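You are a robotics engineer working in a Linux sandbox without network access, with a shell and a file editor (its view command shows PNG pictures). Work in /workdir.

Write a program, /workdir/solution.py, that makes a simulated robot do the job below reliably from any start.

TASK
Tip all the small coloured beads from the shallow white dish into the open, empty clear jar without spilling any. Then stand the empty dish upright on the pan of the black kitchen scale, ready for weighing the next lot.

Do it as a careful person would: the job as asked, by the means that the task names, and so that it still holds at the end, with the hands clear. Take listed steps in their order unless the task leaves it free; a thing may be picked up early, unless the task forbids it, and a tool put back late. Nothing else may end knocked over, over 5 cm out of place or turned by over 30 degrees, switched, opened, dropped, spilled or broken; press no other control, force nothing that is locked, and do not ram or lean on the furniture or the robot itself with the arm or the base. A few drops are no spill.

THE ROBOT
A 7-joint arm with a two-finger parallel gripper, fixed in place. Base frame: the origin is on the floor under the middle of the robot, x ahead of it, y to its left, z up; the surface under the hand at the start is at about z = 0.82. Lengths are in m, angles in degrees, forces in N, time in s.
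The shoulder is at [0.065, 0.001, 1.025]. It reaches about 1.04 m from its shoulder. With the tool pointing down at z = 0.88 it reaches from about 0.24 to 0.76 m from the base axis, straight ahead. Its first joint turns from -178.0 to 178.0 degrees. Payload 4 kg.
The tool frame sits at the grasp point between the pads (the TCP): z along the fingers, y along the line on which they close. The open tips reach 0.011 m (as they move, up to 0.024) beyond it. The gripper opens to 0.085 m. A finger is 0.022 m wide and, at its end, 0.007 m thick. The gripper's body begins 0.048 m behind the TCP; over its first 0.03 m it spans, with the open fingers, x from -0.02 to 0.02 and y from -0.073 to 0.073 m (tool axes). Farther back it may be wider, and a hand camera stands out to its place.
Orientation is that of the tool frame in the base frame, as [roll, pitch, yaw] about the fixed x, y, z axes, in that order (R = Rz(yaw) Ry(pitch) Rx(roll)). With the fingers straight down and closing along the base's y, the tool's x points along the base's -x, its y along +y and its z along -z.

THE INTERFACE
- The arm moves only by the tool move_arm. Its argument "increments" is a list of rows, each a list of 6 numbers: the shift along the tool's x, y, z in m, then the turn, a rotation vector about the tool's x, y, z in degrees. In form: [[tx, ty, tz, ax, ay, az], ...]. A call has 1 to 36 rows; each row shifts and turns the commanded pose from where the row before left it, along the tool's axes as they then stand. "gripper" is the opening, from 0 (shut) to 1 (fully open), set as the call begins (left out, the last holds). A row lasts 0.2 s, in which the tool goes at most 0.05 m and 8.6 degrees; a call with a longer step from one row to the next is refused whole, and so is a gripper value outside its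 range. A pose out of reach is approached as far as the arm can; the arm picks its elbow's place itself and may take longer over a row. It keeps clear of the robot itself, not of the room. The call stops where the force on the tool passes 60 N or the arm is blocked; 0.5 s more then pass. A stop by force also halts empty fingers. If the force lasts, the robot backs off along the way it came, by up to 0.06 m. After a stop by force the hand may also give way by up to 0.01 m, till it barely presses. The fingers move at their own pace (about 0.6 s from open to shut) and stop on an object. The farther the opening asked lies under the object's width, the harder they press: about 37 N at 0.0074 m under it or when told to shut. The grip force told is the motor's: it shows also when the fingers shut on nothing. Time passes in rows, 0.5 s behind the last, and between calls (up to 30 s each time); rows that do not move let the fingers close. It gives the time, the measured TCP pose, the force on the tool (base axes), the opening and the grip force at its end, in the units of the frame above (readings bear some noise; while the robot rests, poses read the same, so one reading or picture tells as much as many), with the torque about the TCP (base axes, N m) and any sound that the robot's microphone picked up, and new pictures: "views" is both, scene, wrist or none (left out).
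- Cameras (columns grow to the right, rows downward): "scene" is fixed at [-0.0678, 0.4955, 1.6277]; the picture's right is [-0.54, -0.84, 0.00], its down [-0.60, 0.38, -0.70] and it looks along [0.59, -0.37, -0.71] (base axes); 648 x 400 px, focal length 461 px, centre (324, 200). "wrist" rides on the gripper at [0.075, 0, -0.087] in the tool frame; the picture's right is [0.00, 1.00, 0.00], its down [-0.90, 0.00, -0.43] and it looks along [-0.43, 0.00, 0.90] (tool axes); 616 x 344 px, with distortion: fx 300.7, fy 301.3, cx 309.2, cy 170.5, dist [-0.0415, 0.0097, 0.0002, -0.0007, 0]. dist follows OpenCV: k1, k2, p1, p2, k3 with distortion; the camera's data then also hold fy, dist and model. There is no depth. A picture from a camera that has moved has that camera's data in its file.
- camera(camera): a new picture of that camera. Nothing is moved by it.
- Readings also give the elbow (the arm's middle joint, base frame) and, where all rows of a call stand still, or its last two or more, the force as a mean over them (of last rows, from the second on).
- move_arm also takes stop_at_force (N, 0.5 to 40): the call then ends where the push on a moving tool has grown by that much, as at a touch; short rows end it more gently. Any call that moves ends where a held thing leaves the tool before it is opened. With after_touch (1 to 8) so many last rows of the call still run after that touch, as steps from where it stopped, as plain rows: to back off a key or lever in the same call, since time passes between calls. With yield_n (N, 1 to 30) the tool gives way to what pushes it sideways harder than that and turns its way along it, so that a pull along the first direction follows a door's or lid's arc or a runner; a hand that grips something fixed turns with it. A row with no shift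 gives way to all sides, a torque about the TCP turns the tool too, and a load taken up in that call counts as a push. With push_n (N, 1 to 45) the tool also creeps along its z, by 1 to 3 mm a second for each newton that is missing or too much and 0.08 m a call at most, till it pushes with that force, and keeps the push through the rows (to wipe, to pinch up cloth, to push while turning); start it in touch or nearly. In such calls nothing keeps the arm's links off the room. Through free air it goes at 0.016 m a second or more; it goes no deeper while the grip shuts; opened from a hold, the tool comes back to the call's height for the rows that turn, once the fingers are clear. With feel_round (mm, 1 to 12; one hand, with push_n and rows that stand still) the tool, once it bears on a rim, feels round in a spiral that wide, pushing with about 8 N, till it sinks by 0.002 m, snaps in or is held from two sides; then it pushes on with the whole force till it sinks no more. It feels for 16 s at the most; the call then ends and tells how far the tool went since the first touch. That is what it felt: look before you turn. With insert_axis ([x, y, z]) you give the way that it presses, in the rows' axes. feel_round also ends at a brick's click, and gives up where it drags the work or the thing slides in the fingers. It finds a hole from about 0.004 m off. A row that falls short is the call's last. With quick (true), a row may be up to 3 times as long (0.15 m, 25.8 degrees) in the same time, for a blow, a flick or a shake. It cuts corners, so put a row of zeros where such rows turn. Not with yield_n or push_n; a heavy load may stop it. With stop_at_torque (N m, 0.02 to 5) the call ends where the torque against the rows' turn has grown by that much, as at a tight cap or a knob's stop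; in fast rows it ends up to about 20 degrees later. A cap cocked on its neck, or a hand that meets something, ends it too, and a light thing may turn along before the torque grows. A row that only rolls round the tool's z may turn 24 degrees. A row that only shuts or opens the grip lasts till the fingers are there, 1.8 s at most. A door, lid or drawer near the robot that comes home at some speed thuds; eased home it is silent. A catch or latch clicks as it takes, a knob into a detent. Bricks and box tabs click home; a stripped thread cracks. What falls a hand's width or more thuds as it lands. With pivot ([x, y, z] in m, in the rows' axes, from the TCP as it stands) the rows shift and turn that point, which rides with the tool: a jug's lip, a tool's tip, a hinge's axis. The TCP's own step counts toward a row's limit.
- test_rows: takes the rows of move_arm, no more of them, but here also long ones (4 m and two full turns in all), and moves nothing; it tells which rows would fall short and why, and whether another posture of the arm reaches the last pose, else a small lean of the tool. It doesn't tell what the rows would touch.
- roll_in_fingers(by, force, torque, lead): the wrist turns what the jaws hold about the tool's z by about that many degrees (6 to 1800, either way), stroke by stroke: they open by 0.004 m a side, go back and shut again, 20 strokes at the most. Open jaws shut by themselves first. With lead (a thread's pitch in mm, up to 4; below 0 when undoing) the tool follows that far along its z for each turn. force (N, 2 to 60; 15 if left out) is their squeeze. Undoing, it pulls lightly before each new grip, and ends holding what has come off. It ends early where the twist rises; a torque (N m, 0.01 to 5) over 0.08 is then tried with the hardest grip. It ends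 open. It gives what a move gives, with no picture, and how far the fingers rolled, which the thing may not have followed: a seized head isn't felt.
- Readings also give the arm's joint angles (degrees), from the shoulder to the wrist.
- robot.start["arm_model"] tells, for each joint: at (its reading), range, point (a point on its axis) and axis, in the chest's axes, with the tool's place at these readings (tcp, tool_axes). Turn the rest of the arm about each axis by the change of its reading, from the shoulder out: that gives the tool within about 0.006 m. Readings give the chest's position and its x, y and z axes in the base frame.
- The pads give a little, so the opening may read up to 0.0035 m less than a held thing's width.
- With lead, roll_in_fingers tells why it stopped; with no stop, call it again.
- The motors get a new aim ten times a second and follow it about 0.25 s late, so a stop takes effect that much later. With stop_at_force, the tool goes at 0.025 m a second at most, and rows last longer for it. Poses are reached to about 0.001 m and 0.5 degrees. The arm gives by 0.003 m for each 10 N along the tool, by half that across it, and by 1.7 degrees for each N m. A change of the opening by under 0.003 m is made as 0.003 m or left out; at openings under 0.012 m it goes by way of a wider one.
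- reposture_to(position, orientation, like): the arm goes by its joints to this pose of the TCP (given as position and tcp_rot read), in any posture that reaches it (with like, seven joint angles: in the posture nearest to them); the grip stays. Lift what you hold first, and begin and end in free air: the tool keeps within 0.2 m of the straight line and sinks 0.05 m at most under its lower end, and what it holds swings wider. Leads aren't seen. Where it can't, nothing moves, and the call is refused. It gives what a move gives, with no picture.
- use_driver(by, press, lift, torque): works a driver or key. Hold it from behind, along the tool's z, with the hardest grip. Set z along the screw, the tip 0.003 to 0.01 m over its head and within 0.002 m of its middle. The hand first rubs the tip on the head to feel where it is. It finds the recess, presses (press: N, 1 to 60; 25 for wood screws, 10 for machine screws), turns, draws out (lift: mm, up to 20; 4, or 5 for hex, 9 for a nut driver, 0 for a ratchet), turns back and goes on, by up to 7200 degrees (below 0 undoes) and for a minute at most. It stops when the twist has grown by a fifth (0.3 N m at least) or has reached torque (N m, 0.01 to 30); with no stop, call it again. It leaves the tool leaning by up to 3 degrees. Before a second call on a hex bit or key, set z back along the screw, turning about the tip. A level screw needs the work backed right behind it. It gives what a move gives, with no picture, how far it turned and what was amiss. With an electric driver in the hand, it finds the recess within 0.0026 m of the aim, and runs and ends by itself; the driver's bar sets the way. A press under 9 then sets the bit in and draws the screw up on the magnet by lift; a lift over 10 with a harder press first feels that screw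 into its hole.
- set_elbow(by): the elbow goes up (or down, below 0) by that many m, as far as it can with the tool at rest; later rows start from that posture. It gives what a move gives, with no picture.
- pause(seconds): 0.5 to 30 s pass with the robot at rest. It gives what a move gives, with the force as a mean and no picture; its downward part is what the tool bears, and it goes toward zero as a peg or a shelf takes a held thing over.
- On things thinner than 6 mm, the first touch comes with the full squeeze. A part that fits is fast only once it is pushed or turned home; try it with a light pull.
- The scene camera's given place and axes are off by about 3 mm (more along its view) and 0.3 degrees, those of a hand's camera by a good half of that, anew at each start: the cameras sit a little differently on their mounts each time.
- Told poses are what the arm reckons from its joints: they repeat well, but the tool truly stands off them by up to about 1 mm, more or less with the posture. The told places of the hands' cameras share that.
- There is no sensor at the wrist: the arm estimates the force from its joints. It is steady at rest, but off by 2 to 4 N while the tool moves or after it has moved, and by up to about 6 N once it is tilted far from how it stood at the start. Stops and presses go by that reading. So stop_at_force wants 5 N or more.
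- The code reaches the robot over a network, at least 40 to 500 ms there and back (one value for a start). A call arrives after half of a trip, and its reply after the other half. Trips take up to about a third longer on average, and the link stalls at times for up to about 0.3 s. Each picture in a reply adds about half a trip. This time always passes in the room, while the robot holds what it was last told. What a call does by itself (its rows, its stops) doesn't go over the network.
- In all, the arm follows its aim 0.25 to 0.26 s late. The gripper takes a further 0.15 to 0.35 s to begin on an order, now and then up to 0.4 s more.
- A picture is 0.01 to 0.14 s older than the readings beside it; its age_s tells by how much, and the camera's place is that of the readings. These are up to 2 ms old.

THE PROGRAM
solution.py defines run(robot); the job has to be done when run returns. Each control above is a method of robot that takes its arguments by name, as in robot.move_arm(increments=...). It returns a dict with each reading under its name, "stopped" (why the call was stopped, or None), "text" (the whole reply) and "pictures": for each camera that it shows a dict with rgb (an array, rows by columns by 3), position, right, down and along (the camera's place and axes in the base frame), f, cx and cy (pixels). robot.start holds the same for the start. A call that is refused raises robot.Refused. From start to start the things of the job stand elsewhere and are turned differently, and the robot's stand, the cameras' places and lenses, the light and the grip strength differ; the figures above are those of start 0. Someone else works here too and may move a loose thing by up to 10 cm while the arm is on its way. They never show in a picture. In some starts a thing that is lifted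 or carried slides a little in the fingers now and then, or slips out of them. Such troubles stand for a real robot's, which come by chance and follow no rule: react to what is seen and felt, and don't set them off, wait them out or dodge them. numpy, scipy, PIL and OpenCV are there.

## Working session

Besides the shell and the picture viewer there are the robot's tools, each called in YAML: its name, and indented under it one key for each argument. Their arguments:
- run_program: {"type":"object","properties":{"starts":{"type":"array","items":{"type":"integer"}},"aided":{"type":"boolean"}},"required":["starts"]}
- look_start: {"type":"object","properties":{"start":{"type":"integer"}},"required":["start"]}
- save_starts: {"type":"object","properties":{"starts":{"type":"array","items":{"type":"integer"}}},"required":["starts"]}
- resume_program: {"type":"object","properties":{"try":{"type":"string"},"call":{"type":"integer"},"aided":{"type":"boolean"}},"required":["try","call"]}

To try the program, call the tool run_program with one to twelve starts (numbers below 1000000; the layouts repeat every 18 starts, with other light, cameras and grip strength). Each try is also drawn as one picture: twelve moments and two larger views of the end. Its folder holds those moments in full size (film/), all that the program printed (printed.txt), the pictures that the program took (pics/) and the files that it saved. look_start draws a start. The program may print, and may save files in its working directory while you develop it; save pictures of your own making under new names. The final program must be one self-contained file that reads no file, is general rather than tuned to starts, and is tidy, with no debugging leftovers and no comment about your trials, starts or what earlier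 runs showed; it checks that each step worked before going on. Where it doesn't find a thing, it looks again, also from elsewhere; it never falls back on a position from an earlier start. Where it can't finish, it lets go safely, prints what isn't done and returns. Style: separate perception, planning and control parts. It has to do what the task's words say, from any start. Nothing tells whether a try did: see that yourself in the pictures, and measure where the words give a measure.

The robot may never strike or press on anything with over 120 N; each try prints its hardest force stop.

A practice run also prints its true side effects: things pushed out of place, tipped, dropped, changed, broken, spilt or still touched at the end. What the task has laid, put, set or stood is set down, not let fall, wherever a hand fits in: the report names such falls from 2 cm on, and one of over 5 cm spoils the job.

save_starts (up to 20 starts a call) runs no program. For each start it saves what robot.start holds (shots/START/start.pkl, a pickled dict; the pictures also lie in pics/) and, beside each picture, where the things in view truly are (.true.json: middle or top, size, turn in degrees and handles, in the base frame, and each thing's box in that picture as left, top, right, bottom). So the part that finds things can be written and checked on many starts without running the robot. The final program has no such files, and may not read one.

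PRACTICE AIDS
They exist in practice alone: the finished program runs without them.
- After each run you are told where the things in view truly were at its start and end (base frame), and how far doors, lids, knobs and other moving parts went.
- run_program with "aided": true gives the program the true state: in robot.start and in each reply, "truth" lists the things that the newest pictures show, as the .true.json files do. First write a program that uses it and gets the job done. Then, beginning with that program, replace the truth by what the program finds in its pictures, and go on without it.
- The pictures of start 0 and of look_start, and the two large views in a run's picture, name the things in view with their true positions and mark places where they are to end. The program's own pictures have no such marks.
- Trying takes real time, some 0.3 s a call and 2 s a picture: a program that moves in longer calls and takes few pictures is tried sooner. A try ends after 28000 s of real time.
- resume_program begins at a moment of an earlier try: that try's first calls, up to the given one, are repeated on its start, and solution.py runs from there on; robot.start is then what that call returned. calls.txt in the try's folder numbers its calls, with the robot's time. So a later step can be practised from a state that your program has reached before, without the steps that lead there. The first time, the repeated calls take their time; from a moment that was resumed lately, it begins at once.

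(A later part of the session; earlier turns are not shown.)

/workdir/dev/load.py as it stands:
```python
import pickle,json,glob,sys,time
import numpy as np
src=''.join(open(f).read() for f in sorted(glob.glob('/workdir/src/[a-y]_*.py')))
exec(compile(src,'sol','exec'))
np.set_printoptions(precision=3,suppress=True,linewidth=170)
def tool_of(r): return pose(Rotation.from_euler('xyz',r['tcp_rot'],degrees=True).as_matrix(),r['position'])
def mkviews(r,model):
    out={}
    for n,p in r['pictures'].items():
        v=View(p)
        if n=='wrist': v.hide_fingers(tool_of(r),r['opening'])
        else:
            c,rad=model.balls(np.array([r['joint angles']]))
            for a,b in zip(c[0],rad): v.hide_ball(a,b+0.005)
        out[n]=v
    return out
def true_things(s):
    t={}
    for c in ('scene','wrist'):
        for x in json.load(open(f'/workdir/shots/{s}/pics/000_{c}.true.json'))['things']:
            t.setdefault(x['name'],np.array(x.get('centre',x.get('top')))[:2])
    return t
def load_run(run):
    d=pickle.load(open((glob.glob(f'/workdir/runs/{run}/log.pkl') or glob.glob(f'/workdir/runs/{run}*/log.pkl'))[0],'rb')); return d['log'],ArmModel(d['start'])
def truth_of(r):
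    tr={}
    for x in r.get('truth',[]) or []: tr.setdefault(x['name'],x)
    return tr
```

```bash
cd /workdir && cat src/f_job.py src/z_log.py
```

```text
# =============================================================== the job

APPROACH_OPENING = 0.030
PINCH_OPENINGS = (0.0012, 0.014)   # what the fingers read with the wall between them
LEAST_DEPTH = 0.011                # of the pads on the wall, for a pour
MAX_ASKEW = 6.0                    # of the heap to the way of the pour
MAX_WIDTH = 0.042                  # of the heap on its way to the lip
CENTRING = 0.7                     # the part of the heap's seen offset that the aim makes up for
LEAVING_TILT = 100.0               # from here on, beads go over the lip
TOUCH_FORCE = 6.0
POUR_STOPS = (72, 82, 90, 96, 102, 108, 114, 121, 129, 138, FULL_TILT)   # tilts at which the aim is checked
DOUBT = {'dish': 0.008, 'jar': 0.008, 'shut_jar': 0.02, 'pan': 0.02}     # of a thing seen in passing
ATTEMPTS, MAX_TURNS, MAX_REGATHERINGS, MAX_POURS, ROUNDS = 4, 4, 3, 3, 30


class Job:
    """The steps of the task, each checked before the next."""

    def __init__(self, robot):
        self.arm, self.room = Arm(robot), Room()
        self.middle = None              # of the working area
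        self.grip = self.seat = None    # while the dish is held
        self.beads = None               # as last seen in the dish
        self.surveyed = self.emptied = self.unspilled = self.on_pan = False
        self.turns = self.regatherings = self.pours = 0

    # ----------------------------------------------------------- looking

    def observe(self, subject=None, cameras='both'):
        """Updates the grip and the room from new pictures; gives what the hand's camera found, and the views."""
        views = self.arm.views(cameras)
        found = self.observe_standing_dish(views, subject) if self.grip is None else self.observe_held_dish(views)
        for name, find in (('jar', find_jar), ('shut_jar', find_shut_jar), ('pan', find_scale)):
            found |= self.track(name, find, views, subject)
        return found, views

    def track(self, name, find, views, subject):
        """The subject is measured anew. Other things, seen less well, change only if they have clearly moved."""
        last = getattr(self.room, name)
        near, half = (self.middle, 0.6) if last is None else (last, 0.14)
        for camera in sorted(views, reverse=True):
            place = find(views[camera], near, half) if views[camera].steepness(at_height(near, 0.06)) > 30 else None
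            if place is not None:
                doubt = 0.03 if camera == 'scene' else 0.0 if name == subject else DOUBT[name]
                if last is None or np.linalg.norm(place - last) > doubt:
                    setattr(self.room, name, place)
                return {name} if camera == 'wrist' else set()
        return set()

    def observe_standing_dish(self, views, subject):
        """Finds the dish on the table or on the scale and looks at the beads in it; then masks it."""
        room = self.room

        def find(view, near, half):
            for height in (DISH_HEIGHT, DISH_HEIGHT + SCALE_HEIGHT):
                place = find_dish(view, near, half, height)
                if place is not None and room.rim_height(place) == height:
                    return place

        found = self.track('dish', find, views, subject)
        if room.dish is None:
            return found
        self.look_into_dish(views, pose(position=room.standing(room.dish, 0.0)[:3]))
        if subject in found:
            room.heap = heap_heading(self.beads)
        return found

    def observe_held_dish(self, views):
        """Measures how the dish sits in the fingers and looks for beads in it; then masks it."""
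        self.require_hold()
        seat = find_seat(views['wrist'], self.arm.tool, side_of(self.grip), self.seat)
        if seat is not None:
            self.seat, self.grip = seat, regripped(self.grip, seat)
        self.look_into_dish(views, self.arm.tool @ np.linalg.inv(self.grip))
        return set() if seat is None else {'grip'}

    def look_into_dish(self, views, dish):
        self.beads = find_beads(views['wrist'], dish)
        for view in views.values():
            view.hide(carried(dish, 1.03 * dish_outline(32)))

    def look_at(self, place, distance, subject=None):
        arm = self.arm
        options = plan_look(arm.model, self.room, arm.tool, arm.joints, at_height(place, 0.04), distance)
        arm.go(BRISK, arm.first_feasible(options, 'look from above'))
        return self.observe(subject)

    def locate(self, name, distance):
        """Finds a thing with the empty hand's camera: from close by, else from elsewhere over the table."""
        aside = 0.22 * level(heading_of(self.middle) + 90)[:2]
        for spot in (self.middle, self.middle + aside, self.middle - aside, None):
            if getattr(self.room, name) is not None:
                found, views = self.look_at(getattr(self.room, name), distance, name)
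                if name in found:
                    return found, views
                setattr(self.room, name, None)
            if spot is not None:
                self.look_at(spot, 0.42)
        raise Trouble(f'the {name} is nowhere to be seen')

    def survey(self):
        """Takes a handy posture over the table and finds the things and the walls."""
        if self.middle is None:
            scene = View(self.arm.robot.start['pictures']['scene'])
            aim = (scene.origin + scene.axes[2] * (TABLE_Z - scene.origin[2]) / scene.axes[2, 2])[:2]
            seen = [find(scene, aim, 0.6) for find in (find_jar, find_dish, find_scale)]
            self.middle = 0.53 * unit(np.mean([place[:2] for place in seen if place is not None] or [aim], 0))
        self.arm.take_posture(looking_at(at_height(self.middle, 0), 0.5, 0.0, 75.0),
                              (heading_of(self.middle), 0, 0, 90, 0, 60, 0))
        self.room = Room()
        found, views = self.observe()
        views = list(views.values())
        self.map_surroundings(views)
        for name in ('pan', 'jar'):
            if name not in found:
                views.append(self.locate(name, 0.42)[1]['wrist'])
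                self.map_surroundings(views)
        self.surveyed = True

    def map_surroundings(self, views):
        room = self.room
        room.bottle = find_bottle(views, self.middle, 0.7)
        things = [at[:2] for at in (room.dish, room.jar, room.pan, room.shut_jar, room.bottle) if at is not None]
        room.walls = find_walls(views, things or [self.middle])

    def inspect_dish(self):
        """Looks down into the standing dish: is it empty, and on the pan?"""
        self.locate('dish', 0.30)
        self.emptied = self.pours > 0 and len(self.beads) == 0
        self.on_pan = np.linalg.norm(self.room.dish - self.room.pan) < 0.03

    def inspect_jar(self):
        """Looks down at the jar: has a bead gone beside it?"""
        room, view = self.room, self.locate('jar', 0.28)[1]['wrist']
        view.hide_post(room.jar, JAR_RADIUS, RING_HEIGHT)
        if room.shut_jar is not None:
            view.hide_post(room.shut_jar, JAR_RADIUS + 0.01, SHUT_JAR_HEIGHT)
        self.unspilled = find_stray(view, room.jar, 0.2) is None

    def moved_since(self, earlier, names):
        pairs = [(getattr(earlier, name), getattr(self.room, name)) for name in names]
        return any(np.linalg.norm(a - b) > 0.015 for a, b in pairs if a is not None and b is not None)

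    # ------------------------------------------------------------ taking

    def require_hold(self):
        if not PINCH_OPENINGS[0] < self.arm.opening < PINCH_OPENINGS[1]:
            self.grip = None
            raise Trouble('the dish is not between the fingers')

    def take_dish(self):
        """Lifts the dish level. If its heap cannot be poured lengthwise, only turns the dish where it stands."""
        arm, room = self.arm, self.room
        options = plan_pick(arm.model, room, arm.tool, arm.joints, self.must_pour())
        grip, heading, lip = arm.first_feasible(options, 'take the dish')
        askew = 0.0 if lip is None or room.heap is None else wrapped(lip - room.heap)
        worth_turning = abs(askew) > MAX_ASKEW and self.turns < MAX_TURNS
        options = plan_turn(arm.model, room, arm.tool, arm.joints, askew) if worth_turning else []
        if options:
            self.turns += 1
            self.turn_dish(*arm.first_feasible(options, 'turn the dish'))
        else:
            self.grasp(grip, heading)
            self.lift(CARRY_HEIGHT, STEADY)

    def turn_dish(self, grip, heading, by):
        self.grasp(grip, heading)
        start = stance_of(self.arm.aim, self.grip)
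        self.arm.move(STEADY, carrying(start, stance(start[:3], start[3] + by), self.grip))
        self.observe(cameras='wrist')
        self.release(self.room.dish)

    def grasp(self, grip, heading):
        """Pinches the dish's wall and raises the dish just clear of its place."""
        arm, room = self.arm, self.room
        planned = replace(room)

        def legs():
            return approach_legs(holding(room.standing(room.dish, heading), grip))

        for pace, part, opening in ((BRISK, 0.0, MAX_OPENING), (STEADY, 1.0, APPROACH_OPENING)):
            arm.go(pace, legs()[0](part), gripper=opening / MAX_OPENING)
            if 'dish' not in self.observe()[0] or self.moved_since(planned, ('dish', 'jar', 'shut_jar')):
                raise Trouble('things are not where they were')
        if arm.move(GENTLE, legs()[1], stop_at_force=TOUCH_FORCE):
            raise Trouble('the fingers met something on their way to the wall')
        arm.set_opening(0.0)
        self.grip, self.seat, self.on_pan = grip, SEAT, False
        self.lift(room.rim_height(room.dish) + HOVER, GENTLE)

    def lift(self, height, pace):
        self.require_hold()
        self.hold_level(self.room.dish, height, pace)
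        if 'grip' not in self.observe(cameras='wrist')[0]:
            raise Trouble('the dish is not seen in the hand')

    def hold_level(self, spot, height, pace):
        start = stance_of(self.arm.aim, self.grip)
        self.arm.move(pace, carrying(start, stance(at_height(spot, height), start[3]), self.grip))

    # ----------------------------------------------------------- pouring

    def must_pour(self):
        return not self.emptied and self.pours < MAX_POURS

    def pour(self):
        """Empties the dish into the jar, and starts anew if the jar has moved or beads stay behind."""
        arm, room = self.arm, self.room
        for _ in range(ATTEMPTS):
            options = plan_pour(arm.model, room, arm.aim, arm.joints, self.grip)
            self.grip, start, heading = arm.first_feasible(options, 'pour')
            planned = replace(room)
            arm.move(STEADY, *legs_to_jar(start, room.jar, heading, self.grip))
            self.observe('jar')
            if self.seat[0] < LEAST_DEPTH:
                raise Trouble('the dish has slid too far in the fingers')
            if not self.moved_since(planned, ('jar', 'shut_jar')):
                self.pours += self.tip(heading)
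            self.observe()
            self.emptied = self.pours > 0 and len(self.beads) == 0
            if not self.must_pour():
                return
        raise Trouble('the jar is not seen under the dish')

    def tip(self, heading):
        """Tips the dish slowly about its lip over the jar and rights it again; tells whether it went all the way."""
        arm, room = self.arm, self.room
        jar, tilt, planned = room.jar, READY_TILT, replace(room)
        arm.move(STEADY, final_approach(jar, heading, self.grip))
        try:
            for stop in POUR_STOPS:
                found = self.observe('jar')[0]
                if self.moved_since(planned, ('jar',)) or tilt < 90 and not {'jar', 'grip'} <= found:
                    return False
                width, aside = heap_span(self.beads)
                if width > MAX_WIDTH and tilt < LEAVING_TILT and self.regatherings < MAX_REGATHERINGS:
                    self.regatherings, self.turns = self.regatherings + 1, 0
                    raise Trouble('the beads lie too wide for the mouth of the jar')
                jar = room.jar - CENTRING * np.clip(aside, -0.01, 0.01) * level(heading + 90)
                arm.move(POURING if 80 < stop < 140 else CREEPING, tipping(jar, heading, tilt, stop, self.grip))
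                tilt = stop
            return True
        finally:
            self.require_hold()
            tilt = stance_of(arm.aim, self.grip)[4]
            arm.move(STEADY, tipping(jar, heading, tilt, READY_TILT, self.grip, lift=0.01),
                     backward(final_approach(jar, heading, self.grip, lift=0.01)))

    # ------------------------------------------------------ setting down

    def set_down(self, name):
        """Stands the dish on the pan or at its own former place."""
        arm, room = self.arm, self.room
        for _ in range(ATTEMPTS):
            arm.go(STEADY, shifted(arm.aim, max(TABLE_Z + CARRY_HEIGHT - stance_of(arm.aim, self.grip)[2], 0) * UP))
            spot, start, planned = getattr(room, name), stance_of(arm.aim, self.grip), replace(room)
            heading = arm.first_feasible(plan_set_down(arm.model, room, arm.joints, start, self.grip, spot),
                                         'set the dish down')
            arm.move(STEADY, carrying(start, stance(at_height(spot, CARRY_HEIGHT), heading), self.grip))
            self.observe()
            if not self.moved_since(planned, ('pan',)):
                self.hold_level(spot, room.rim_height(spot) + 0.03, STEADY)
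                self.observe()
            if not self.moved_since(planned, ('pan',)):
                break
        else:
            raise Trouble('the scale does not stay where it was seen')
        self.release(spot)

    def release(self, spot):
        """Lowers the dish till it touches, lets go and draws the hand away."""
        arm, room = self.arm, self.room
        self.hold_level(spot, room.rim_height(spot) + 0.009, GENTLE)
        if not arm.go(CREEPING, shifted(arm.aim, -0.02 * UP), stop_at_force=TOUCH_FORCE):
            raise Trouble('the dish found nothing to stand on')
        room.dish, self.grip = spot, None
        arm.set_opening(APPROACH_OPENING)
        down, close_in = approach_legs(arm.aim)
        arm.move(GENTLE, backward(close_in))
        arm.move(STEADY, backward(down), gripper=1.0)

    # --------------------------------------------------------- the whole

    def advance(self):
        """Looks what is left to do and does it; tells whether nothing was left."""
        if self.grip is None:
            if not self.surveyed:
                self.survey()
            self.inspect_dish()
            if self.on_pan and not self.must_pour():
                self.inspect_jar()
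                return True
            self.take_dish()
            return False
        if self.must_pour():
            self.pour()
        self.set_down('pan')
        return False

    def recover(self):
        """Stands a held dish down again and raises the open hand, so that the job can be taken up afresh."""
        arm = self.arm
        for name in ('dish', 'pan'):
            with suppress(Trouble):
                if self.grip is not None:
                    self.require_hold()
                    self.set_down(name)
        if self.grip is None:
            self.surveyed = False
            with suppress(Trouble):
                if PINCH_OPENINGS[0] < arm.opening < APPROACH_OPENING - 0.005:
                    arm.set_opening(APPROACH_OPENING)
                place = arm.aim[:3, 3]
                if place[2] < TABLE_Z + CARRY_HEIGHT:
                    arm.go(GENTLE, shifted(arm.aim, 0.04 * UP))
                    arm.go(STEADY, shifted(arm.aim, 0.08 * UP), gripper=1.0)
                arm.go(STEADY, pose(arm.aim[:3, :3], at_height(within(0.5, place), 0.33)), gripper=1.0)


def run(robot):
    job = Job(robot)
    for _ in range(ROUNDS):
        try:
            if job.advance():
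                break
        except (Trouble, robot.Refused) as trouble:
            print(f'Trouble: {trouble}.')
            job.recover()
    for done, what in ((job.emptied, 'emptying the dish into the jar'), (job.on_pan, 'standing the dish on the pan'),
                       (job.unspilled, 'making sure that no bead lies beside the jar')):
        print(f'{"Done" if done else "Not done"}: {what}.')


import pickle, traceback, sys as _sys
_run = run
_lines = []
def _say(*a): _lines.append(' '.join(map(str, a)))
class _Spy:
    def __init__(s, robot):
        s._r = robot; s.start = robot.start; s.Refused = robot.Refused; s.log = []; s.last = robot.start; s.n = 0; s.truth = {}
    def __getattr__(s, name):
        f = getattr(s._r, name)
        def g(**kw):
            r = f(**kw); s.n += 1
            if name != 'test_rows': s.last = r
            elif 'would fall short' in r: _say('  test_rows:', r['text'][:200].replace('\n', ' '))
            if r.get('stopped') or 'out of reach' in r.get('text', ''):
                _say('  call', s.n, 't', r.get('t'), _sys._getframe(2).f_code.co_name, r.get('stopped'), r['position'], r['opening'], r['contact_force'], 'SHORT' * ('out of reach' in r['text']))
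            if 'sound' in r.get('text', '') : _say('  call', s.n, [l for l in r['text'].split('\n') if 'sound' in l])
            return r
        return g
def _by():
    f = _sys._getframe(2)
    return (f.f_back if f.f_code.co_name == '_fobs' else f).f_code.co_name
_observe = Job.observe
def _obs(self, *a, **k):
    spy = self.arm.robot; g0 = self.grip; r0 = replace(self.room)
    try:
        out = _observe(self, *a, **k)
    finally:
        r = spy.last
        spy.log.append(dict(reply=r, grip=self.grip if self.grip is not None else None, seat=self.seat, room=r0, call=spy.n, by=_by()))
    tr = {}
    for x in r.get('truth', []) or []: tr.setdefault(x['name'], x)
    s = '%2d c%d t%.0f %s' % (len(spy.log) - 1, spy.n, r['t'], _by())
    for n, tn in (('dish', 'sorting dish'), ('jar', 'bead jar'), ('pan', 'kitchen scale pan')):
        p = getattr(self.room, n)
        if n == 'dish' and self.grip is not None: continue
        s += ' ' + (n.upper() if n in out[0] else n)
        if p is None: s += '=None'
        elif tn in tr: s += '(%.1f,%.1f)' % tuple(1000 * (p[:2] - np.array(tr[tn].get('centre', tr[tn].get('top')))[:2]))
        elif getattr(r0, n) is not None: s += '[%.1f,%.1f]' % tuple(1000 * (p - getattr(r0, n))[:2])
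    if self.room.shut_jar is not None and (r0.shut_jar is None or np.linalg.norm(r0.shut_jar - self.room.shut_jar) > 0.012): s += ' shut(%.3f,%.3f)' % tuple(self.room.shut_jar)
    if self.grip is not None:
        d = self.arm.tool @ np.linalg.inv(self.grip); tilt = np.degrees(np.arccos(np.clip(d[2, 2], -1, 1)))
        s += ' %s tilt %.1f dg(%.1f,%.1f) op %.1f' % ('GRIP' if 'grip' in out[0] else 'nogrip', tilt, 1000 * gap_between(np.linalg.inv(g0), np.linalg.inv(self.grip))[0], gap_between(g0, self.grip)[1], 1000 * r['opening'])
        if 'sorting dish' in tr:
            s += ' err(%.1f,%.1f,%.1f;%.1f)' % (*(1000 * (d[:3, 3] - 0.0195 * d[:3, 2] - tr['sorting dish']['centre'])), tilt - tr['sorting dish'].get('tilt', 0))
        s += ' seat(%.0f,%.0f)' % (1000 * self.seat[0], self.seat[1])
    if self.beads is not None and len(self.beads): s += ' beads %d w%.0f%+.0f' % (len(self.beads), *(1000 * np.array(heap_span(self.beads))))
    _say(s)
    return out
Job.observe = _obs
_ff = Arm.first_feasible
def _first(self, options, purpose):
    c = _ff(self, options, purpose)
    if 'look' not in purpose:
        o = [o for o in options if o.choice is c][0]
        what = '' if 'set' in purpose else 'side %d b %.0f' % (side_of(c[0]), heading_of(c[0][:3, 3]))
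        if purpose == 'pour' and _jobs[0].room.heap is not None: what += ' mis %.0f' % wrapped(c[1][3] - _jobs[0].room.heap)
        _say('  plan', purpose, what, 'h %.0f' % (c if 'set' in purpose else c[-1] if purpose == 'pour' else c[1]), 'by %.0f' % c[2] if 'turn' in purpose else '', 'merit %.2f' % o.merit, 'n', len(options), np.round(o.joints).astype(int), 'from', np.round(self.joints).astype(int))
    return c
Arm.first_feasible = _first
_jobs = []
_init = Job.__init__
def _newjob(self, robot):
    _init(self, robot); _jobs.append(self)
Job.__init__ = _newjob
_recover = Job.recover
def _rec(self):
    _say('  RECOVER', repr(_sys.exc_info()[1])); _recover(self)
Job.recover = _rec
def run(robot):
    spy = _Spy(robot)
    try:
        _run(spy)
    except Exception: traceback.print_exc(file=_sys.stdout)
    open('trace.txt', 'w').write('\n'.join(_lines) + '\n')
    for e in spy.log:
        e['reply'] = dict(e['reply']); e['room'] = dict(e['room'].__dict__)
    pickle.dump(dict(log=spy.log, start={k: v for k, v in robot.start.items()}), open('log.pkl', 'wb'))
```

```bash
cd /workdir && python dev/heap.py 021
```

```text
021_start4 plan pour side 1 b 102 mis -4 h -214  seat [20. 21.]
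021_start45 plan pour side 1 b 137 mis -1 h -91  seat [18. 20.]
021_start4504 plan pour side 1 b 102 mis -4 h -223  seat [24. 26.]
021_start18000 plan pour side 1 b 101 mis -4 h 142  seat [21. 22.]
021_start18014 plan pour side -1 b -101 mis 2 h -76  seat [23. 29.]
021_start19809 plan pour side 1 b 113 mis 1 h -108  seat [22. 27.]
```

View /workdir/m.png

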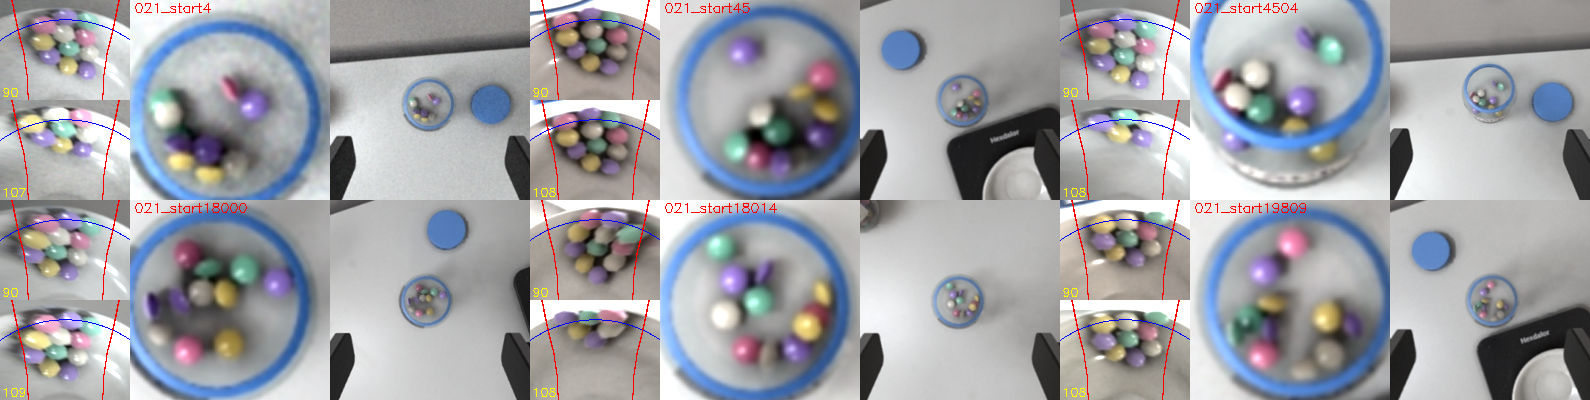

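```bash
cd /workdir && for r in 021_start4 021_start45 021_start18014; do echo == $r; cat runs/$r/trace.txt; done
```

```text
== 021_start4
 0 c2 t12 survey DISH(-2.1,-2.7) JAR(-1.8,-0.0) PAN(-6.6,0.8) shut(0.459,0.644) beads 839 w17+11
 1 c5 t17 look_at DISH(-0.6,-2.1) jar(-1.8,-0.0) pan[0.0,0.0] beads 2269 w28+3
  plan take the dish side 1 b 6 h -68  merit 3.80 n 9 [ 22  49 -40  66  -8  99 154] from [ 55   3 -14 108   7  44 -14]
 2 c8 t32 grasp DISH(-0.6,-2.1) jar(-1.8,-0.0) pan[0.0,0.0] beads 2209 w27+6
 3 c10 t36 grasp DISH(-0.6,-2.1) jar(-1.8,-0.0) pan[0.0,0.0]
 4 c14 t43 lift jar(-1.8,-0.0) pan[0.0,0.0] GRIP tilt 1.5 dg(0.6,1.4) op 7.2 err(1.0,0.4,-0.6;-0.5) seat(26,42) beads 1502 w27-12
 5 c16 t47 lift jar(-1.8,-0.0) pan[0.0,0.0] GRIP tilt 0.4 dg(0.8,0.5) op 7.2 err(0.4,0.3,-0.5;-0.6) seat(25,41) beads 1397 w26-12
  plan pour side 1 b 102 mis -4 h -214  merit 1.55 n 6 [82 75 21 60 79 89 69] from [ 21  50 -42  65  -7 100 152]
 6 c19 t53 pour JAR(0.6,-1.6) pan[0.0,0.0] GRIP tilt 41.5 dg(1.8,3.3) op 6.8 err(0.9,-1.3,0.8;0.5) seat(25,38) beads 3025 w33+1
 7 c21 t58 tip JAR(2.2,0.2) PAN(-6.6,0.8) GRIP tilt 62.0 dg(0.2,0.1) op 6.8 err(0.6,-0.6,1.1;0.0) seat(25,38) beads 2918 w32+1
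 8 c23 t63 tip JAR(2.2,-0.0) pan(-6.6,0.8) GRIP tilt 71.7 dg(0.1,0.1) op 6.8 err(0.2,-0.6,1.4;0.7) seat(25,38) beads 2907 w33+1
 9 c25 t70 tip JAR(2.5,0.1) pan(-6.6,0.8) GRIP tilt 82.0 dg(0.4,0.1) op 6.8 err(0.2,-0.9,1.9;0.0) seat(25,38) beads 2460 w33+2
10 c27 t76 tip JAR(2.5,0.0) pan(-6.6,0.8) GRIP tilt 90.0 dg(0.3,0.2) op 6.8 err(-0.3,-0.6,1.6;0.0) seat(25,38) beads 2491 w34+2
11 c29 t81 tip JAR(1.7,0.1) pan(-6.6,0.8) GRIP tilt 95.9 dg(0.1,0.2) op 6.8 err(0.2,-0.2,2.0;-0.1) seat(25,38) beads 2460 w33+1
12 c31 t86 tip JAR(2.5,0.2) pan(-6.6,0.8) GRIP tilt 100.4 dg(0.7,1.7) op 6.8 err(-0.9,-0.9,1.5;0.4) seat(25,36) beads 1751 w38-3
13 c33 t92 tip jar(2.5,0.2) pan[0.0,0.0] GRIP tilt 107.2 dg(2.7,0.8) op 6.8 err(1.9,0.4,1.9;-0.8) seat(23,35) beads 1754 w40-2
14 c35 t97 tip jar(2.5,0.2) pan(-6.6,0.8) GRIP tilt 114.1 dg(0.3,0.2) op 6.8 err(1.2,1.4,2.2;0.1) seat(23,35) beads 1759 w41-1
15 c37 t102 tip jar(2.5,0.2) pan(-6.6,0.8) GRIP tilt 117.3 dg(1.8,3.9) op 6.4 err(1.3,1.4,2.4;-0.7) seat(23,31)
16 c39 t110 tip jar(2.5,0.2) pan(-6.6,0.8) GRIP tilt 129.4 dg(0.3,0.5) op 6.4 err(0.1,2.0,2.7;0.4) seat(23,32)
17 c41 t116 tip jar(2.5,0.2) pan(-6.6,0.8) GRIP tilt 138.1 dg(0.6,0.4) op 6.4 err(-0.7,2.1,3.3;0.1) seat(23,32)
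18 c44 t130 pour jar(2.5,0.2) pan[0.0,0.0] GRIP tilt 41.1 dg(3.7,4.2) op 5.6 err(0.8,-0.7,0.4;0.1) seat(22,27)
  plan set the dish down  h -244  merit 2.91 n 19 [-11  34 -21  76 -24  70 133] from [ 28  13 -23 100  16  55 109]
19 c48 t136 set_down jar(2.5,0.2) PAN(-6.6,0.8) GRIP tilt 5.8 dg(3.7,5.8) op 4.8 err(0.3,-2.0,-0.6;-0.2) seat(20,21)
20 c50 t139 set_down jar(2.5,0.2) PAN(-6.6,0.8) GRIP tilt 0.4 dg(0.5,0.2) op 4.8 err(-0.4,-1.5,-0.4;-0.6) seat(20,21)
  call 52 t 143.7 go stopped in row 9: the force on the tool changed by as much as was asked; the commanded pose now lies on the row's line, as far along as the tool got [0.599, 0.185, 0.8843] 0.0048 [0.8, -1.8, 1.3] 
21 c58 t155 look_at DISH(-3.4,-0.4) JAR(2.5,0.2) PAN(-6.6,0.8)
22 c61 t159 look_at dish(-3.4,-0.4) JAR(-1.9,-2.0) pan(-6.6,0.8)
== 021_start45
 0 c2 t10 survey DISH(3.0,-0.5) JAR(2.6,2.5) PAN(0.6,0.2) shut(0.350,0.598) beads 1488 w38-2
 1 c5 t15 look_at DISH(2.2,1.3) JAR(2.6,2.5) PAN(0.6,0.2) beads 2294 w49+2
  plan take the dish side 1 b 6 h 98  merit 3.50 n 24 [ 79  32  -2  88  48  74 -85] from [ 45   4  -9 108   6  42 -12]
  plan turn the dish side -1 b -6 h -38 by 53 merit 2.26 n 68 [ 18  41  -9  72 -37  82  82] from [ 45   4  -9 108   6  42 -12]
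 2 c9 t28 grasp DISH(2.2,1.3) JAR(2.6,2.5) pan(0.6,0.2) beads 2084 w51+2
 3 c11 t32 grasp DISH(2.2,1.3) jar(2.6,2.5) pan(0.6,0.2)
 4 c15 t40 lift jar(2.6,2.5) pan(0.6,0.2) GRIP tilt 0.5 dg(1.0,0.6) op 7.6 err(-0.7,0.7,-2.2;-1.5) seat(25,40) beads 1108 w27+12
 5 c17 t44 turn_dish jar(2.6,2.5) pan(0.6,0.2) GRIP tilt 0.8 dg(0.3,0.8) op 7.6 err(-0.1,0.6,-2.0;-1.2) seat(25,39) beads 1127 w28+11
  call 19 t 48.7 go stopped in row 10: the force on the tool changed by as much as was asked; the commanded pose now lies on the row's line, as far along as the tool got [0.4241, 0.3817, 0.8597] 0.0076 [-0.2, 0.9, 2.6] 
 6 c25 t59 look_at DISH(1.5,0.7) JAR(2.6,2.5) PAN(0.6,0.2) beads 2193 w35-1
  plan take the dish side 1 b 6 h 90  merit 4.38 n 24 [ 86  36  13  81  38  75 -81] from [ 57   4   5 108   4  44  -9]
 7 c28 t70 grasp DISH(1.5,0.7) JAR(2.6,2.5) PAN(0.6,0.2) beads 2300 w36-2
 8 c30 t74 grasp DISH(1.5,0.7) jar(2.6,2.5) pan(0.6,0.2)
 9 c34 t81 lift jar(2.6,2.5) pan(0.6,0.2) GRIP tilt 0.1 dg(2.4,0.2) op 7.1 err(1.1,-0.5,-3.5;-1.9) seat(24,40) beads 1001 w23-9
10 c36 t85 lift JAR(2.6,2.5) PAN(0.6,0.2) GRIP tilt 0.1 dg(1.8,0.3) op 6.9 err(1.0,0.6,-0.8;-1.9) seat(24,40) beads 1397 w27-9
  plan pour side 1 b 137 mis -1 h -91  merit 2.17 n 20 [-22  68 -25  90 -86  81  17] from [ 90  36  19  81  34  74 -78]
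11 c39 t92 pour JAR(0.7,0.9) PAN(0.6,0.2) GRIP tilt 41.1 dg(3.3,5.3) op 6.0 err(1.7,0.8,-1.7;1.1) seat(23,34) beads 2939 w32-1
12 c41 t96 tip JAR(-0.0,2.3) pan(0.6,0.2) GRIP tilt 59.0 dg(2.5,5.0) op 4.8 err(2.1,0.3,0.6;2.0) seat(23,29) beads 3262 w36+2
13 c43 t102 tip JAR(0.3,2.8) pan(0.6,0.2) GRIP tilt 69.3 dg(1.0,3.4) op 4.3 err(1.4,1.0,1.5;2.3) seat(22,25) beads 3226 w37+5
14 c45 t110 tip JAR(0.0,3.5) pan(0.6,0.2) GRIP tilt 82.5 dg(0.4,0.8) op 4.3 err(1.2,0.9,1.9;2.5) seat(21,26) beads 3219 w35+5
15 c47 t116 tip JAR(0.0,3.7) pan(0.6,0.2) GRIP tilt 90.1 dg(0.1,0.4) op 4.3 err(0.9,0.8,1.9;3.1) seat(21,26) beads 2599 w36+2
16 c49 t122 tip JAR(-0.1,4.0) pan(0.6,0.2) GRIP tilt 95.8 dg(0.3,0.2) op 4.3 err(1.1,0.8,1.5;2.8) seat(22,26) beads 2608 w36+2
17 c51 t128 tip JAR(-0.0,4.2) pan(0.6,0.2) GRIP tilt 102.2 dg(0.6,0.2) op 4.3 err(2.0,0.0,2.3;2.2) seat(22,26) beads 2602 w36+2
18 c53 t133 tip JAR(-0.2,4.5) pan(0.6,0.2) GRIP tilt 107.8 dg(0.3,0.5) op 4.3 err(1.9,-0.1,2.2;2.8) seat(22,25) beads 2609 w36+2
19 c55 t138 tip JAR(0.1,4.6) pan(0.6,0.2) GRIP tilt 113.8 dg(0.2,0.3) op 4.3 err(1.7,-0.2,1.4;2.8) seat(22,26) beads 10 w3+4
20 c57 t144 tip jar(0.1,4.6) pan[0.0,0.0] GRIP tilt 120.9 dg(0.3,0.3) op 4.3 err(1.9,-0.7,2.3;2.9) seat(22,26) beads 23 w7+4
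21 c59 t150 tip jar(0.1,4.6) pan[0.0,0.0] GRIP tilt 129.0 dg(0.3,0.0) op 4.3 err(1.2,-1.2,1.5;3.0) seat(22,26) beads 17 w6+2
22 c61 t157 tip jar(0.1,4.6) pan(0.6,0.2) GRIP tilt 138.0 dg(0.1,0.4) op 4.3 err(1.7,-1.4,1.5;2.0) seat(22,25)
23 c64 t170 pour JAR(0.1,4.6) PAN(0.6,0.2) GRIP tilt 44.6 dg(1.3,1.5) op 4.3 err(2.4,-0.0,0.7;1.6) seat(22,24)
  plan set the dish down  h -21  merit 2.87 n 21 [ 53  17   9  99  32  51 -32] from [ 34  26  14  76 -17  71 -59]
24 c68 t177 set_down JAR(0.1,4.6) PAN(0.6,0.2) GRIP tilt 0.4 dg(3.1,0.1) op 4.3 err(-1.2,1.1,-0.8;-2.6) seat(20,24)
25 c70 t181 set_down jar(0.1,4.6) PAN(0.6,0.2) GRIP tilt 3.9 dg(2.7,3.9) op 4.1 err(-0.5,0.7,-1.3;-0.1) seat(18,20)
  call 72 t 185.9 go stopped in row 9: the force on the tool changed by as much as was asked; the commanded pose now lies on the row's line, as far along as the tool got [0.5002, 0.2269, 0.8859] 0.0041 [0.3, -0.1, 2.0] 
26 c78 t195 look_at DISH(1.2,0.7) JAR(0.1,4.6) PAN(0.6,0.2)
27 c81 t199 look_at dish(1.2,0.7) JAR(1.1,1.8) PAN(0.6,0.2)
== 021_start18014
 0 c2 t11 survey DISH(1.2,0.7) JAR(0.4,2.9) PAN(-0.5,2.7) shut(0.458,0.558) beads 602 w29+3
 1 c5 t16 look_at DISH(0.9,1.4) JAR(0.4,2.9) PAN(-0.5,2.7) beads 2477 w37-2
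  plan take the dish side -1 b -6 h -52  merit 3.60 n 11 [  7  30 -26  96 -31  22  29] from [41 26 -2 78  4 51 -7]
 2 c8 t23 grasp DISH(0.9,1.4) jar(0.4,2.9) pan(-0.5,2.7) beads 2399 w38-2
 3 c10 t26 grasp DISH(0.9,1.4) jar(0.4,2.9) pan(-0.5,2.7)
 4 c14 t34 lift jar(0.4,2.9) pan(-0.5,2.7) GRIP tilt 1.5 dg(2.8,1.5) op 7.2 err(-1.9,1.7,-1.1;0.5) seat(24,39) beads 1169 w21+15
 5 c16 t37 lift jar(0.4,2.9) pan(-0.5,2.7) GRIP tilt 1.2 dg(1.8,0.8) op 7.2 err(0.2,1.3,-1.0;-0.8) seat(25,39) beads 1132 w21+14
  plan pour side -1 b -101 mis 2 h -76  merit 1.90 n 26 [ -7  60  -9 121 -86  95 -21] from [ 10  30 -22  93 -30  26  27]
 6 c19 t46 pour jar(0.4,2.9) pan[0.0,0.0] GRIP tilt 40.0 dg(1.3,5.2) op 6.8 err(0.3,0.7,1.0;0.0) seat(25,34) beads 3384 w38-10
 7 c21 t50 tip JAR(1.6,1.2) pan[0.0,0.0] GRIP tilt 61.3 dg(0.4,0.5) op 6.8 err(0.7,0.1,0.8;0.3) seat(25,33) beads 3437 w38-9
 8 c23 t55 tip JAR(1.8,1.1) pan[0.0,0.0] GRIP tilt 72.5 dg(0.8,0.6) op 6.8 err(0.7,1.0,-0.1;0.5) seat(24,34) beads 3423 w37-9
 9 c25 t62 tip JAR(1.9,1.6) pan[0.0,0.0] GRIP tilt 82.0 dg(0.7,0.3) op 6.8 err(1.0,1.0,0.5;1.0) seat(24,34) beads 2957 w37-6
10 c27 t68 tip JAR(1.8,1.4) pan(-0.5,2.7) GRIP tilt 89.7 dg(0.3,0.5) op 6.8 err(2.1,1.8,0.8;0.7) seat(23,34) beads 2974 w38-6
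11 c29 t72 tip JAR(1.8,1.9) pan(-0.5,2.7) GRIP tilt 96.3 dg(0.3,0.4) op 6.8 err(2.0,1.6,0.5;0.3) seat(23,34) beads 2962 w37-6
12 c31 t77 tip jar(1.8,1.9) pan(-0.5,2.7) GRIP tilt 101.8 dg(0.6,0.3) op 6.8 err(1.2,2.0,-0.3;0.8) seat(23,34) beads 1051 w29-1
13 c33 t82 tip jar(1.8,1.9) pan(-0.5,2.7) GRIP tilt 107.8 dg(0.6,0.4) op 6.8 err(1.4,1.5,-0.0;-0.2) seat(24,34) beads 1043 w29-1
14 c35 t87 tip jar(1.8,1.9) pan(-0.5,2.7) GRIP tilt 111.8 dg(3.2,2.1) op 6.8 err(0.7,-0.5,2.5;-2.2) seat(24,31) beads 810 w26-4
15 c37 t93 tip jar(1.8,1.9) pan(-0.5,2.7) GRIP tilt 121.2 dg(0.4,0.0) op 6.8 err(1.5,-0.1,2.1;-1.8) seat(24,31)
16 c39 t99 tip jar(1.8,1.9) pan(-0.5,2.7) GRIP tilt 127.9 dg(0.3,1.1) op 6.5 err(1.0,-0.7,1.9;-2.1) seat(25,30)
17 c41 t106 tip jar(1.8,1.9) pan(-0.5,2.7) GRIP tilt 137.9 dg(0.5,0.2) op 6.5 err(1.4,-1.5,1.0;-2.1) seat(25,30)
18 c44 t118 pour jar(1.8,1.9) pan[0.0,0.0] GRIP tilt 45.2 dg(1.7,0.0) op 6.5 err(0.4,0.7,1.1;-1.8) seat(25,30)
  plan set the dish down  h -86  merit 2.92 n 20 [  52   35   31   77   20   74 -133] from [  58   12   16  102   -9   51 -134]
19 c48 t125 set_down jar(1.8,1.9) PAN[0.0,0.0] GRIP tilt 0.8 dg(2.2,0.7) op 5.9 err(-0.1,2.1,0.2;-0.2) seat(23,29)
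20 c50 t128 set_down jar(1.8,1.9) PAN(-0.5,2.7) GRIP tilt 0.3 dg(0.7,0.4) op 5.9 err(0.3,1.1,-0.1;-0.7) seat(23,29)
  call 52 t 132.6 go stopped in row 9: the force on the tool changed by as much as was asked; the commanded pose now lies on the row's line, as far along as the tool got [0.5843, 0.1456, 0.8811] 0.0059 [-1.4, 0.6, 0.3] 
21 c58 t144 look_at DISH(1.0,2.2) jar(1.8,1.9) PAN(-0.5,2.7)
22 c61 t148 look_at dish(1.0,2.2) JAR(-0.6,2.2) PAN(-0.5,2.7)
```

```bash
cd /workdir && ls runs/021_start4 runs/021_start4/pics | head -70; cat dev/endview.py; cat dev/zoom2.py
```

```text
runs/021_start4:
calls.txt
film
film.png
log.pkl
pics
printed.txt
solution.py
trace.txt

runs/021_start4/pics:
000_scene.json
000_scene.png
000_wrist.json
000_wrist.png
003_scene.json
003_scene.png
003_wrist.json
003_wrist.png
006_scene.json
006_scene.png
006_wrist.json
006_wrist.png
011_scene.json
011_scene.png
011_wrist.json
011_wrist.png
013_scene.json
013_scene.png
013_wrist.json
013_wrist.png
018_wrist.json
018_wrist.png
020_wrist.json
020_wrist.png
025_scene.json
025_scene.png
025_wrist.json
025_wrist.png
027_scene.json
027_scene.png
027_wrist.json
027_wrist.png
029_scene.json
029_scene.png
029_wrist.json
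029_wrist.png
032_scene.json
032_scene.png
032_wrist.json
032_wrist.png
034_scene.json
034_scene.png
034_wrist.json
034_wrist.png
036_scene.json
036_scene.png
036_wrist.json
036_wrist.png
038_scene.json
038_scene.png
038_wrist.json
038_wrist.png
040_scene.json
040_scene.png
040_wrist.json
040_wrist.png
042_scene.json
042_scene.png
042_wrist.json
exec(open('/workdir/dev/load.py').read())
# the jar in the last few wrist pictures, large, and the last whole pictures
run=sys.argv[1]; L,M=load_run(run); row=[]
for e in L[-6:]:
    r=e['reply']; j=e['room']['jar']; v=View(r['pictures']['wrist']); p=v.project(at_height(j,0.01)); k=0.04*v.focal[0]/np.linalg.norm(v.origin-at_height(j,0.01))
    g=np.linspace(-k,k,210).astype(np.float32); X,Y=np.meshgrid(g+np.float32(p[0]),g+np.float32(p[1]))
    row.append(np.clip((cv2.remap(v.rgb[...,::-1].astype(np.float32),X,Y,cv2.INTER_CUBIC)-0.25)*330,0,255).astype(np.uint8))
top=np.hstack(row); r=L[-1]['reply']['pictures']; w=np.pad(r['wrist']['rgb'],((0,56),(0,0),(0,0)))
bot=np.hstack([w,r['scene']['rgb']])[:,:1260,::-1]
cv2.imwrite('/workdir/m.png',np.vstack([top,bot]))
exec(open('/workdir/dev/load.py').read())
# dish seen along its axis (orthographic remap on the bead surface), lip to the top
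PROF=np.array([[0,0.031],[0.02,0.031],[0.028,0.029],[0.040,0.023],[0.048,0.013],[0.053,0.0],[0.059,-0.016]])
arc=np.r_[0,np.cumsum(np.linalg.norm(np.diff(PROF,axis=0),axis=1))]
def flat(v,d,step=0.0006):
    t=np.arange(-0.072,0.072,step); X,Y=np.meshgrid(0.008-t[:int(len(t)*0.72)],-t,indexing='ij'); s=np.hypot(X,Y)+1e-9
    r=np.interp(s,arc,PROF[:,0]); z=np.interp(s,arc,PROF[:,1]); P=np.stack([X/s*r,Y/s*r,-z],-1)
    px=v.project(carried(d,P.reshape(-1,3))).reshape(*X.shape,2).astype(np.float32)
    im=cv2.remap(v.rgb[...,::-1].astype(np.float32),px[...,0],px[...,1],cv2.INTER_LINEAR)
    im=np.clip(im/np.percentile(im,60)*170,0,255).astype(np.uint8).copy()
    im[(np.abs(s-arc[5])<step/2)]=(255,0,0)
    for yy in (-0.022,0.022): im[(np.abs(P[...,1]-yy)<step/2)&(X>0.02)]=(0,0,255)
    return im
if __name__=='__main__':
  ims=[]
  for run in sys.argv[2:]:
    L,M=load_run(run); seat=SEAT; row=[]; g=L[7]['grip']; b=heading_of(g[:3,3]+0.01*g[:3,2])*side_of(g)
    for i in map(int,sys.argv[1].split(',')):
        if i>=len(L): row.append(np.zeros_like(row[0])); continue
        e=L[i]; r=e['reply']; tool=tool_of(r); side=side_of(g)
        v=View(r['pictures']['wrist']); v.hide_fingers(tool,r['opening'])
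        if e['grip'] is None: d=tool_of(L[4]['reply'])@np.linalg.inv(with_lip(wall_grip(side),b)); d[2,3]-=0.012
        else: seat=find_seat(v,tool,side,seat); d=tool@np.linalg.inv(with_lip(wall_grip(side,seat),b))
        im=flat(v,d); cv2.putText(im,'%.0f'%np.degrees(np.arccos(d[2,2])),(2,14),0,0.5,(0,255,255),1); row.append(im)
    ims.append(np.hstack(row))
  cv2.imwrite('m.png',np.vstack(ims))
```

```bash
cd /workdir && python dev/endview.py 021_start4 && cp m.png m1.png && python dev/endview.py 021_start4504 && python -c "
import cv2,numpy as np
a=cv2.imread('m1.png');b=cv2.imread('m.png');cv2.imwrite('m.png',np.vstack([a,b]))"; cat runs/021_start4504/trace.txt
```

```text
 0 c2 t10 survey DISH(1.8,1.1) JAR(4.8,2.3) PAN(0.9,-0.2) shut(0.467,0.645) beads 661 w15+11
 1 c5 t16 look_at DISH(0.9,0.7) jar(4.8,2.3) pan(0.9,-0.2) beads 2309 w29+3
  plan take the dish side 1 b 6 h -68  merit 3.23 n 10 [ 22  49 -40  65  -8  99 154] from [ 54   4 -14 108   8  43 -15]
 2 c8 t31 grasp DISH(0.9,0.7) jar(4.8,2.3) pan(0.9,-0.2) beads 2185 w27+2
 3 c10 t34 grasp DISH(0.9,0.7) jar(4.8,2.3) pan(0.9,-0.2)
 4 c14 t42 lift jar(4.8,2.3) pan(0.9,-0.2) GRIP tilt 0.5 dg(0.4,0.4) op 7.1 err(0.3,1.2,-0.9;-0.5) seat(26,40) beads 1442 w26-12
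 5 c16 t45 lift jar(4.8,2.3) pan(0.9,-0.2) GRIP tilt 0.2 dg(0.5,0.4) op 7.1 err(0.6,0.7,-1.6;-1.8) seat(26,40) beads 1433 w26-12
  plan pour side 1 b 102 mis -4 h -223  merit 0.80 n 2 [ 77  84  20  35  77 100  86] from [ 21  51 -43  64  -6  99 152]
 6 c19 t52 pour JAR(3.3,0.2) pan(0.9,-0.2) GRIP tilt 42.7 dg(3.9,2.3) op 6.9 err(0.9,0.4,0.4;1.7) seat(26,38) beads 3141 w33+1
 7 c21 t57 tip JAR(0.6,-0.2) PAN(0.9,-0.2) GRIP tilt 61.7 dg(0.7,0.3) op 6.9 err(0.8,0.5,1.7;1.7) seat(26,38) beads 3050 w32+2
 8 c23 t62 tip JAR(0.8,0.2) pan(0.9,-0.2) GRIP tilt 71.2 dg(0.2,0.6) op 6.9 err(0.6,0.2,2.7;1.2) seat(26,37) beads 3115 w33+2
 9 c25 t69 tip JAR(0.8,0.3) pan(0.9,-0.2) GRIP tilt 81.3 dg(1.0,0.8) op 6.9 err(1.2,1.0,2.7;0.3) seat(26,36) beads 2997 w35+5
10 c27 t75 tip JAR(0.6,0.6) pan(0.9,-0.2) GRIP tilt 90.2 dg(0.7,0.2) op 6.9 err(0.4,1.5,2.2;1.2) seat(27,36) beads 2980 w36+5
11 c29 t80 tip JAR(0.5,0.4) pan(0.9,-0.2) GRIP tilt 96.5 dg(0.2,0.1) op 6.9 err(0.6,1.2,2.3;0.5) seat(26,36) beads 2967 w35+4
12 c31 t85 tip JAR(1.0,0.6) pan(0.9,-0.2) GRIP tilt 102.2 dg(0.4,0.3) op 6.9 err(0.9,1.2,2.0;1.2) seat(27,37) beads 925 w28+1
13 c33 t90 tip jar(1.0,0.6) pan(0.9,-0.2) GRIP tilt 107.9 dg(0.7,0.1) op 6.9 err(1.4,1.5,3.0;0.9) seat(26,37) beads 913 w30-1
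14 c35 t95 tip jar(1.0,0.6) pan(0.9,-0.2) GRIP tilt 110.5 dg(2.0,3.3) op 6.4 err(1.7,1.7,3.2;1.5) seat(25,33) beads 98 w18-0
15 c37 t102 tip jar(1.0,0.6) pan(0.9,-0.2) GRIP tilt 120.8 dg(0.2,0.2) op 6.4 err(0.7,1.7,3.5;0.8) seat(24,33) beads 109 w19-1
16 c39 t108 tip jar(1.0,0.6) pan(0.9,-0.2) GRIP tilt 128.9 dg(0.7,0.6) op 6.4 err(0.2,2.3,3.8;0.9) seat(24,33) beads 90 w18-0
17 c41 t114 tip jar(1.0,0.6) pan(0.9,-0.2) GRIP tilt 136.9 dg(1.0,0.9) op 6.4 err(0.1,1.6,3.0;-0.1) seat(25,32)
18 c44 t128 pour jar(1.0,0.6) pan(0.9,-0.2) GRIP tilt 40.8 dg(3.5,4.6) op 5.5 err(-0.7,-0.1,2.4;1.8) seat(25,27)
  plan set the dish down  h -254  merit 2.90 n 18 [-12  30 -23  84 -25  59 125] from [ 32  14 -23 100  19  57  94]
19 c48 t134 set_down jar(1.0,0.6) PAN[0.0,0.0] GRIP tilt 0.4 dg(0.9,0.4) op 5.5 err(-0.9,-1.0,1.6;-2.6) seat(24,26)
20 c50 t138 set_down jar(1.0,0.6) PAN(0.9,-0.2) GRIP tilt 0.2 dg(0.7,0.4) op 5.5 err(0.0,-1.4,1.0;-1.8) seat(24,26)
  call 52 t 142.3 go stopped in row 9: the force on the tool changed by as much as was asked; the commanded pose now lies on the row's line, as far along as the tool got [0.6008, 0.1926, 0.8819] 0.0055 [1.7, 0.1, 0.3] 
21 c58 t154 look_at DISH(0.5,0.6) jar(1.0,0.6) PAN(0.9,-0.2)
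22 c61 t158 look_at dish(0.5,0.6) JAR(-0.3,0.5) pan(0.9,-0.2)
```

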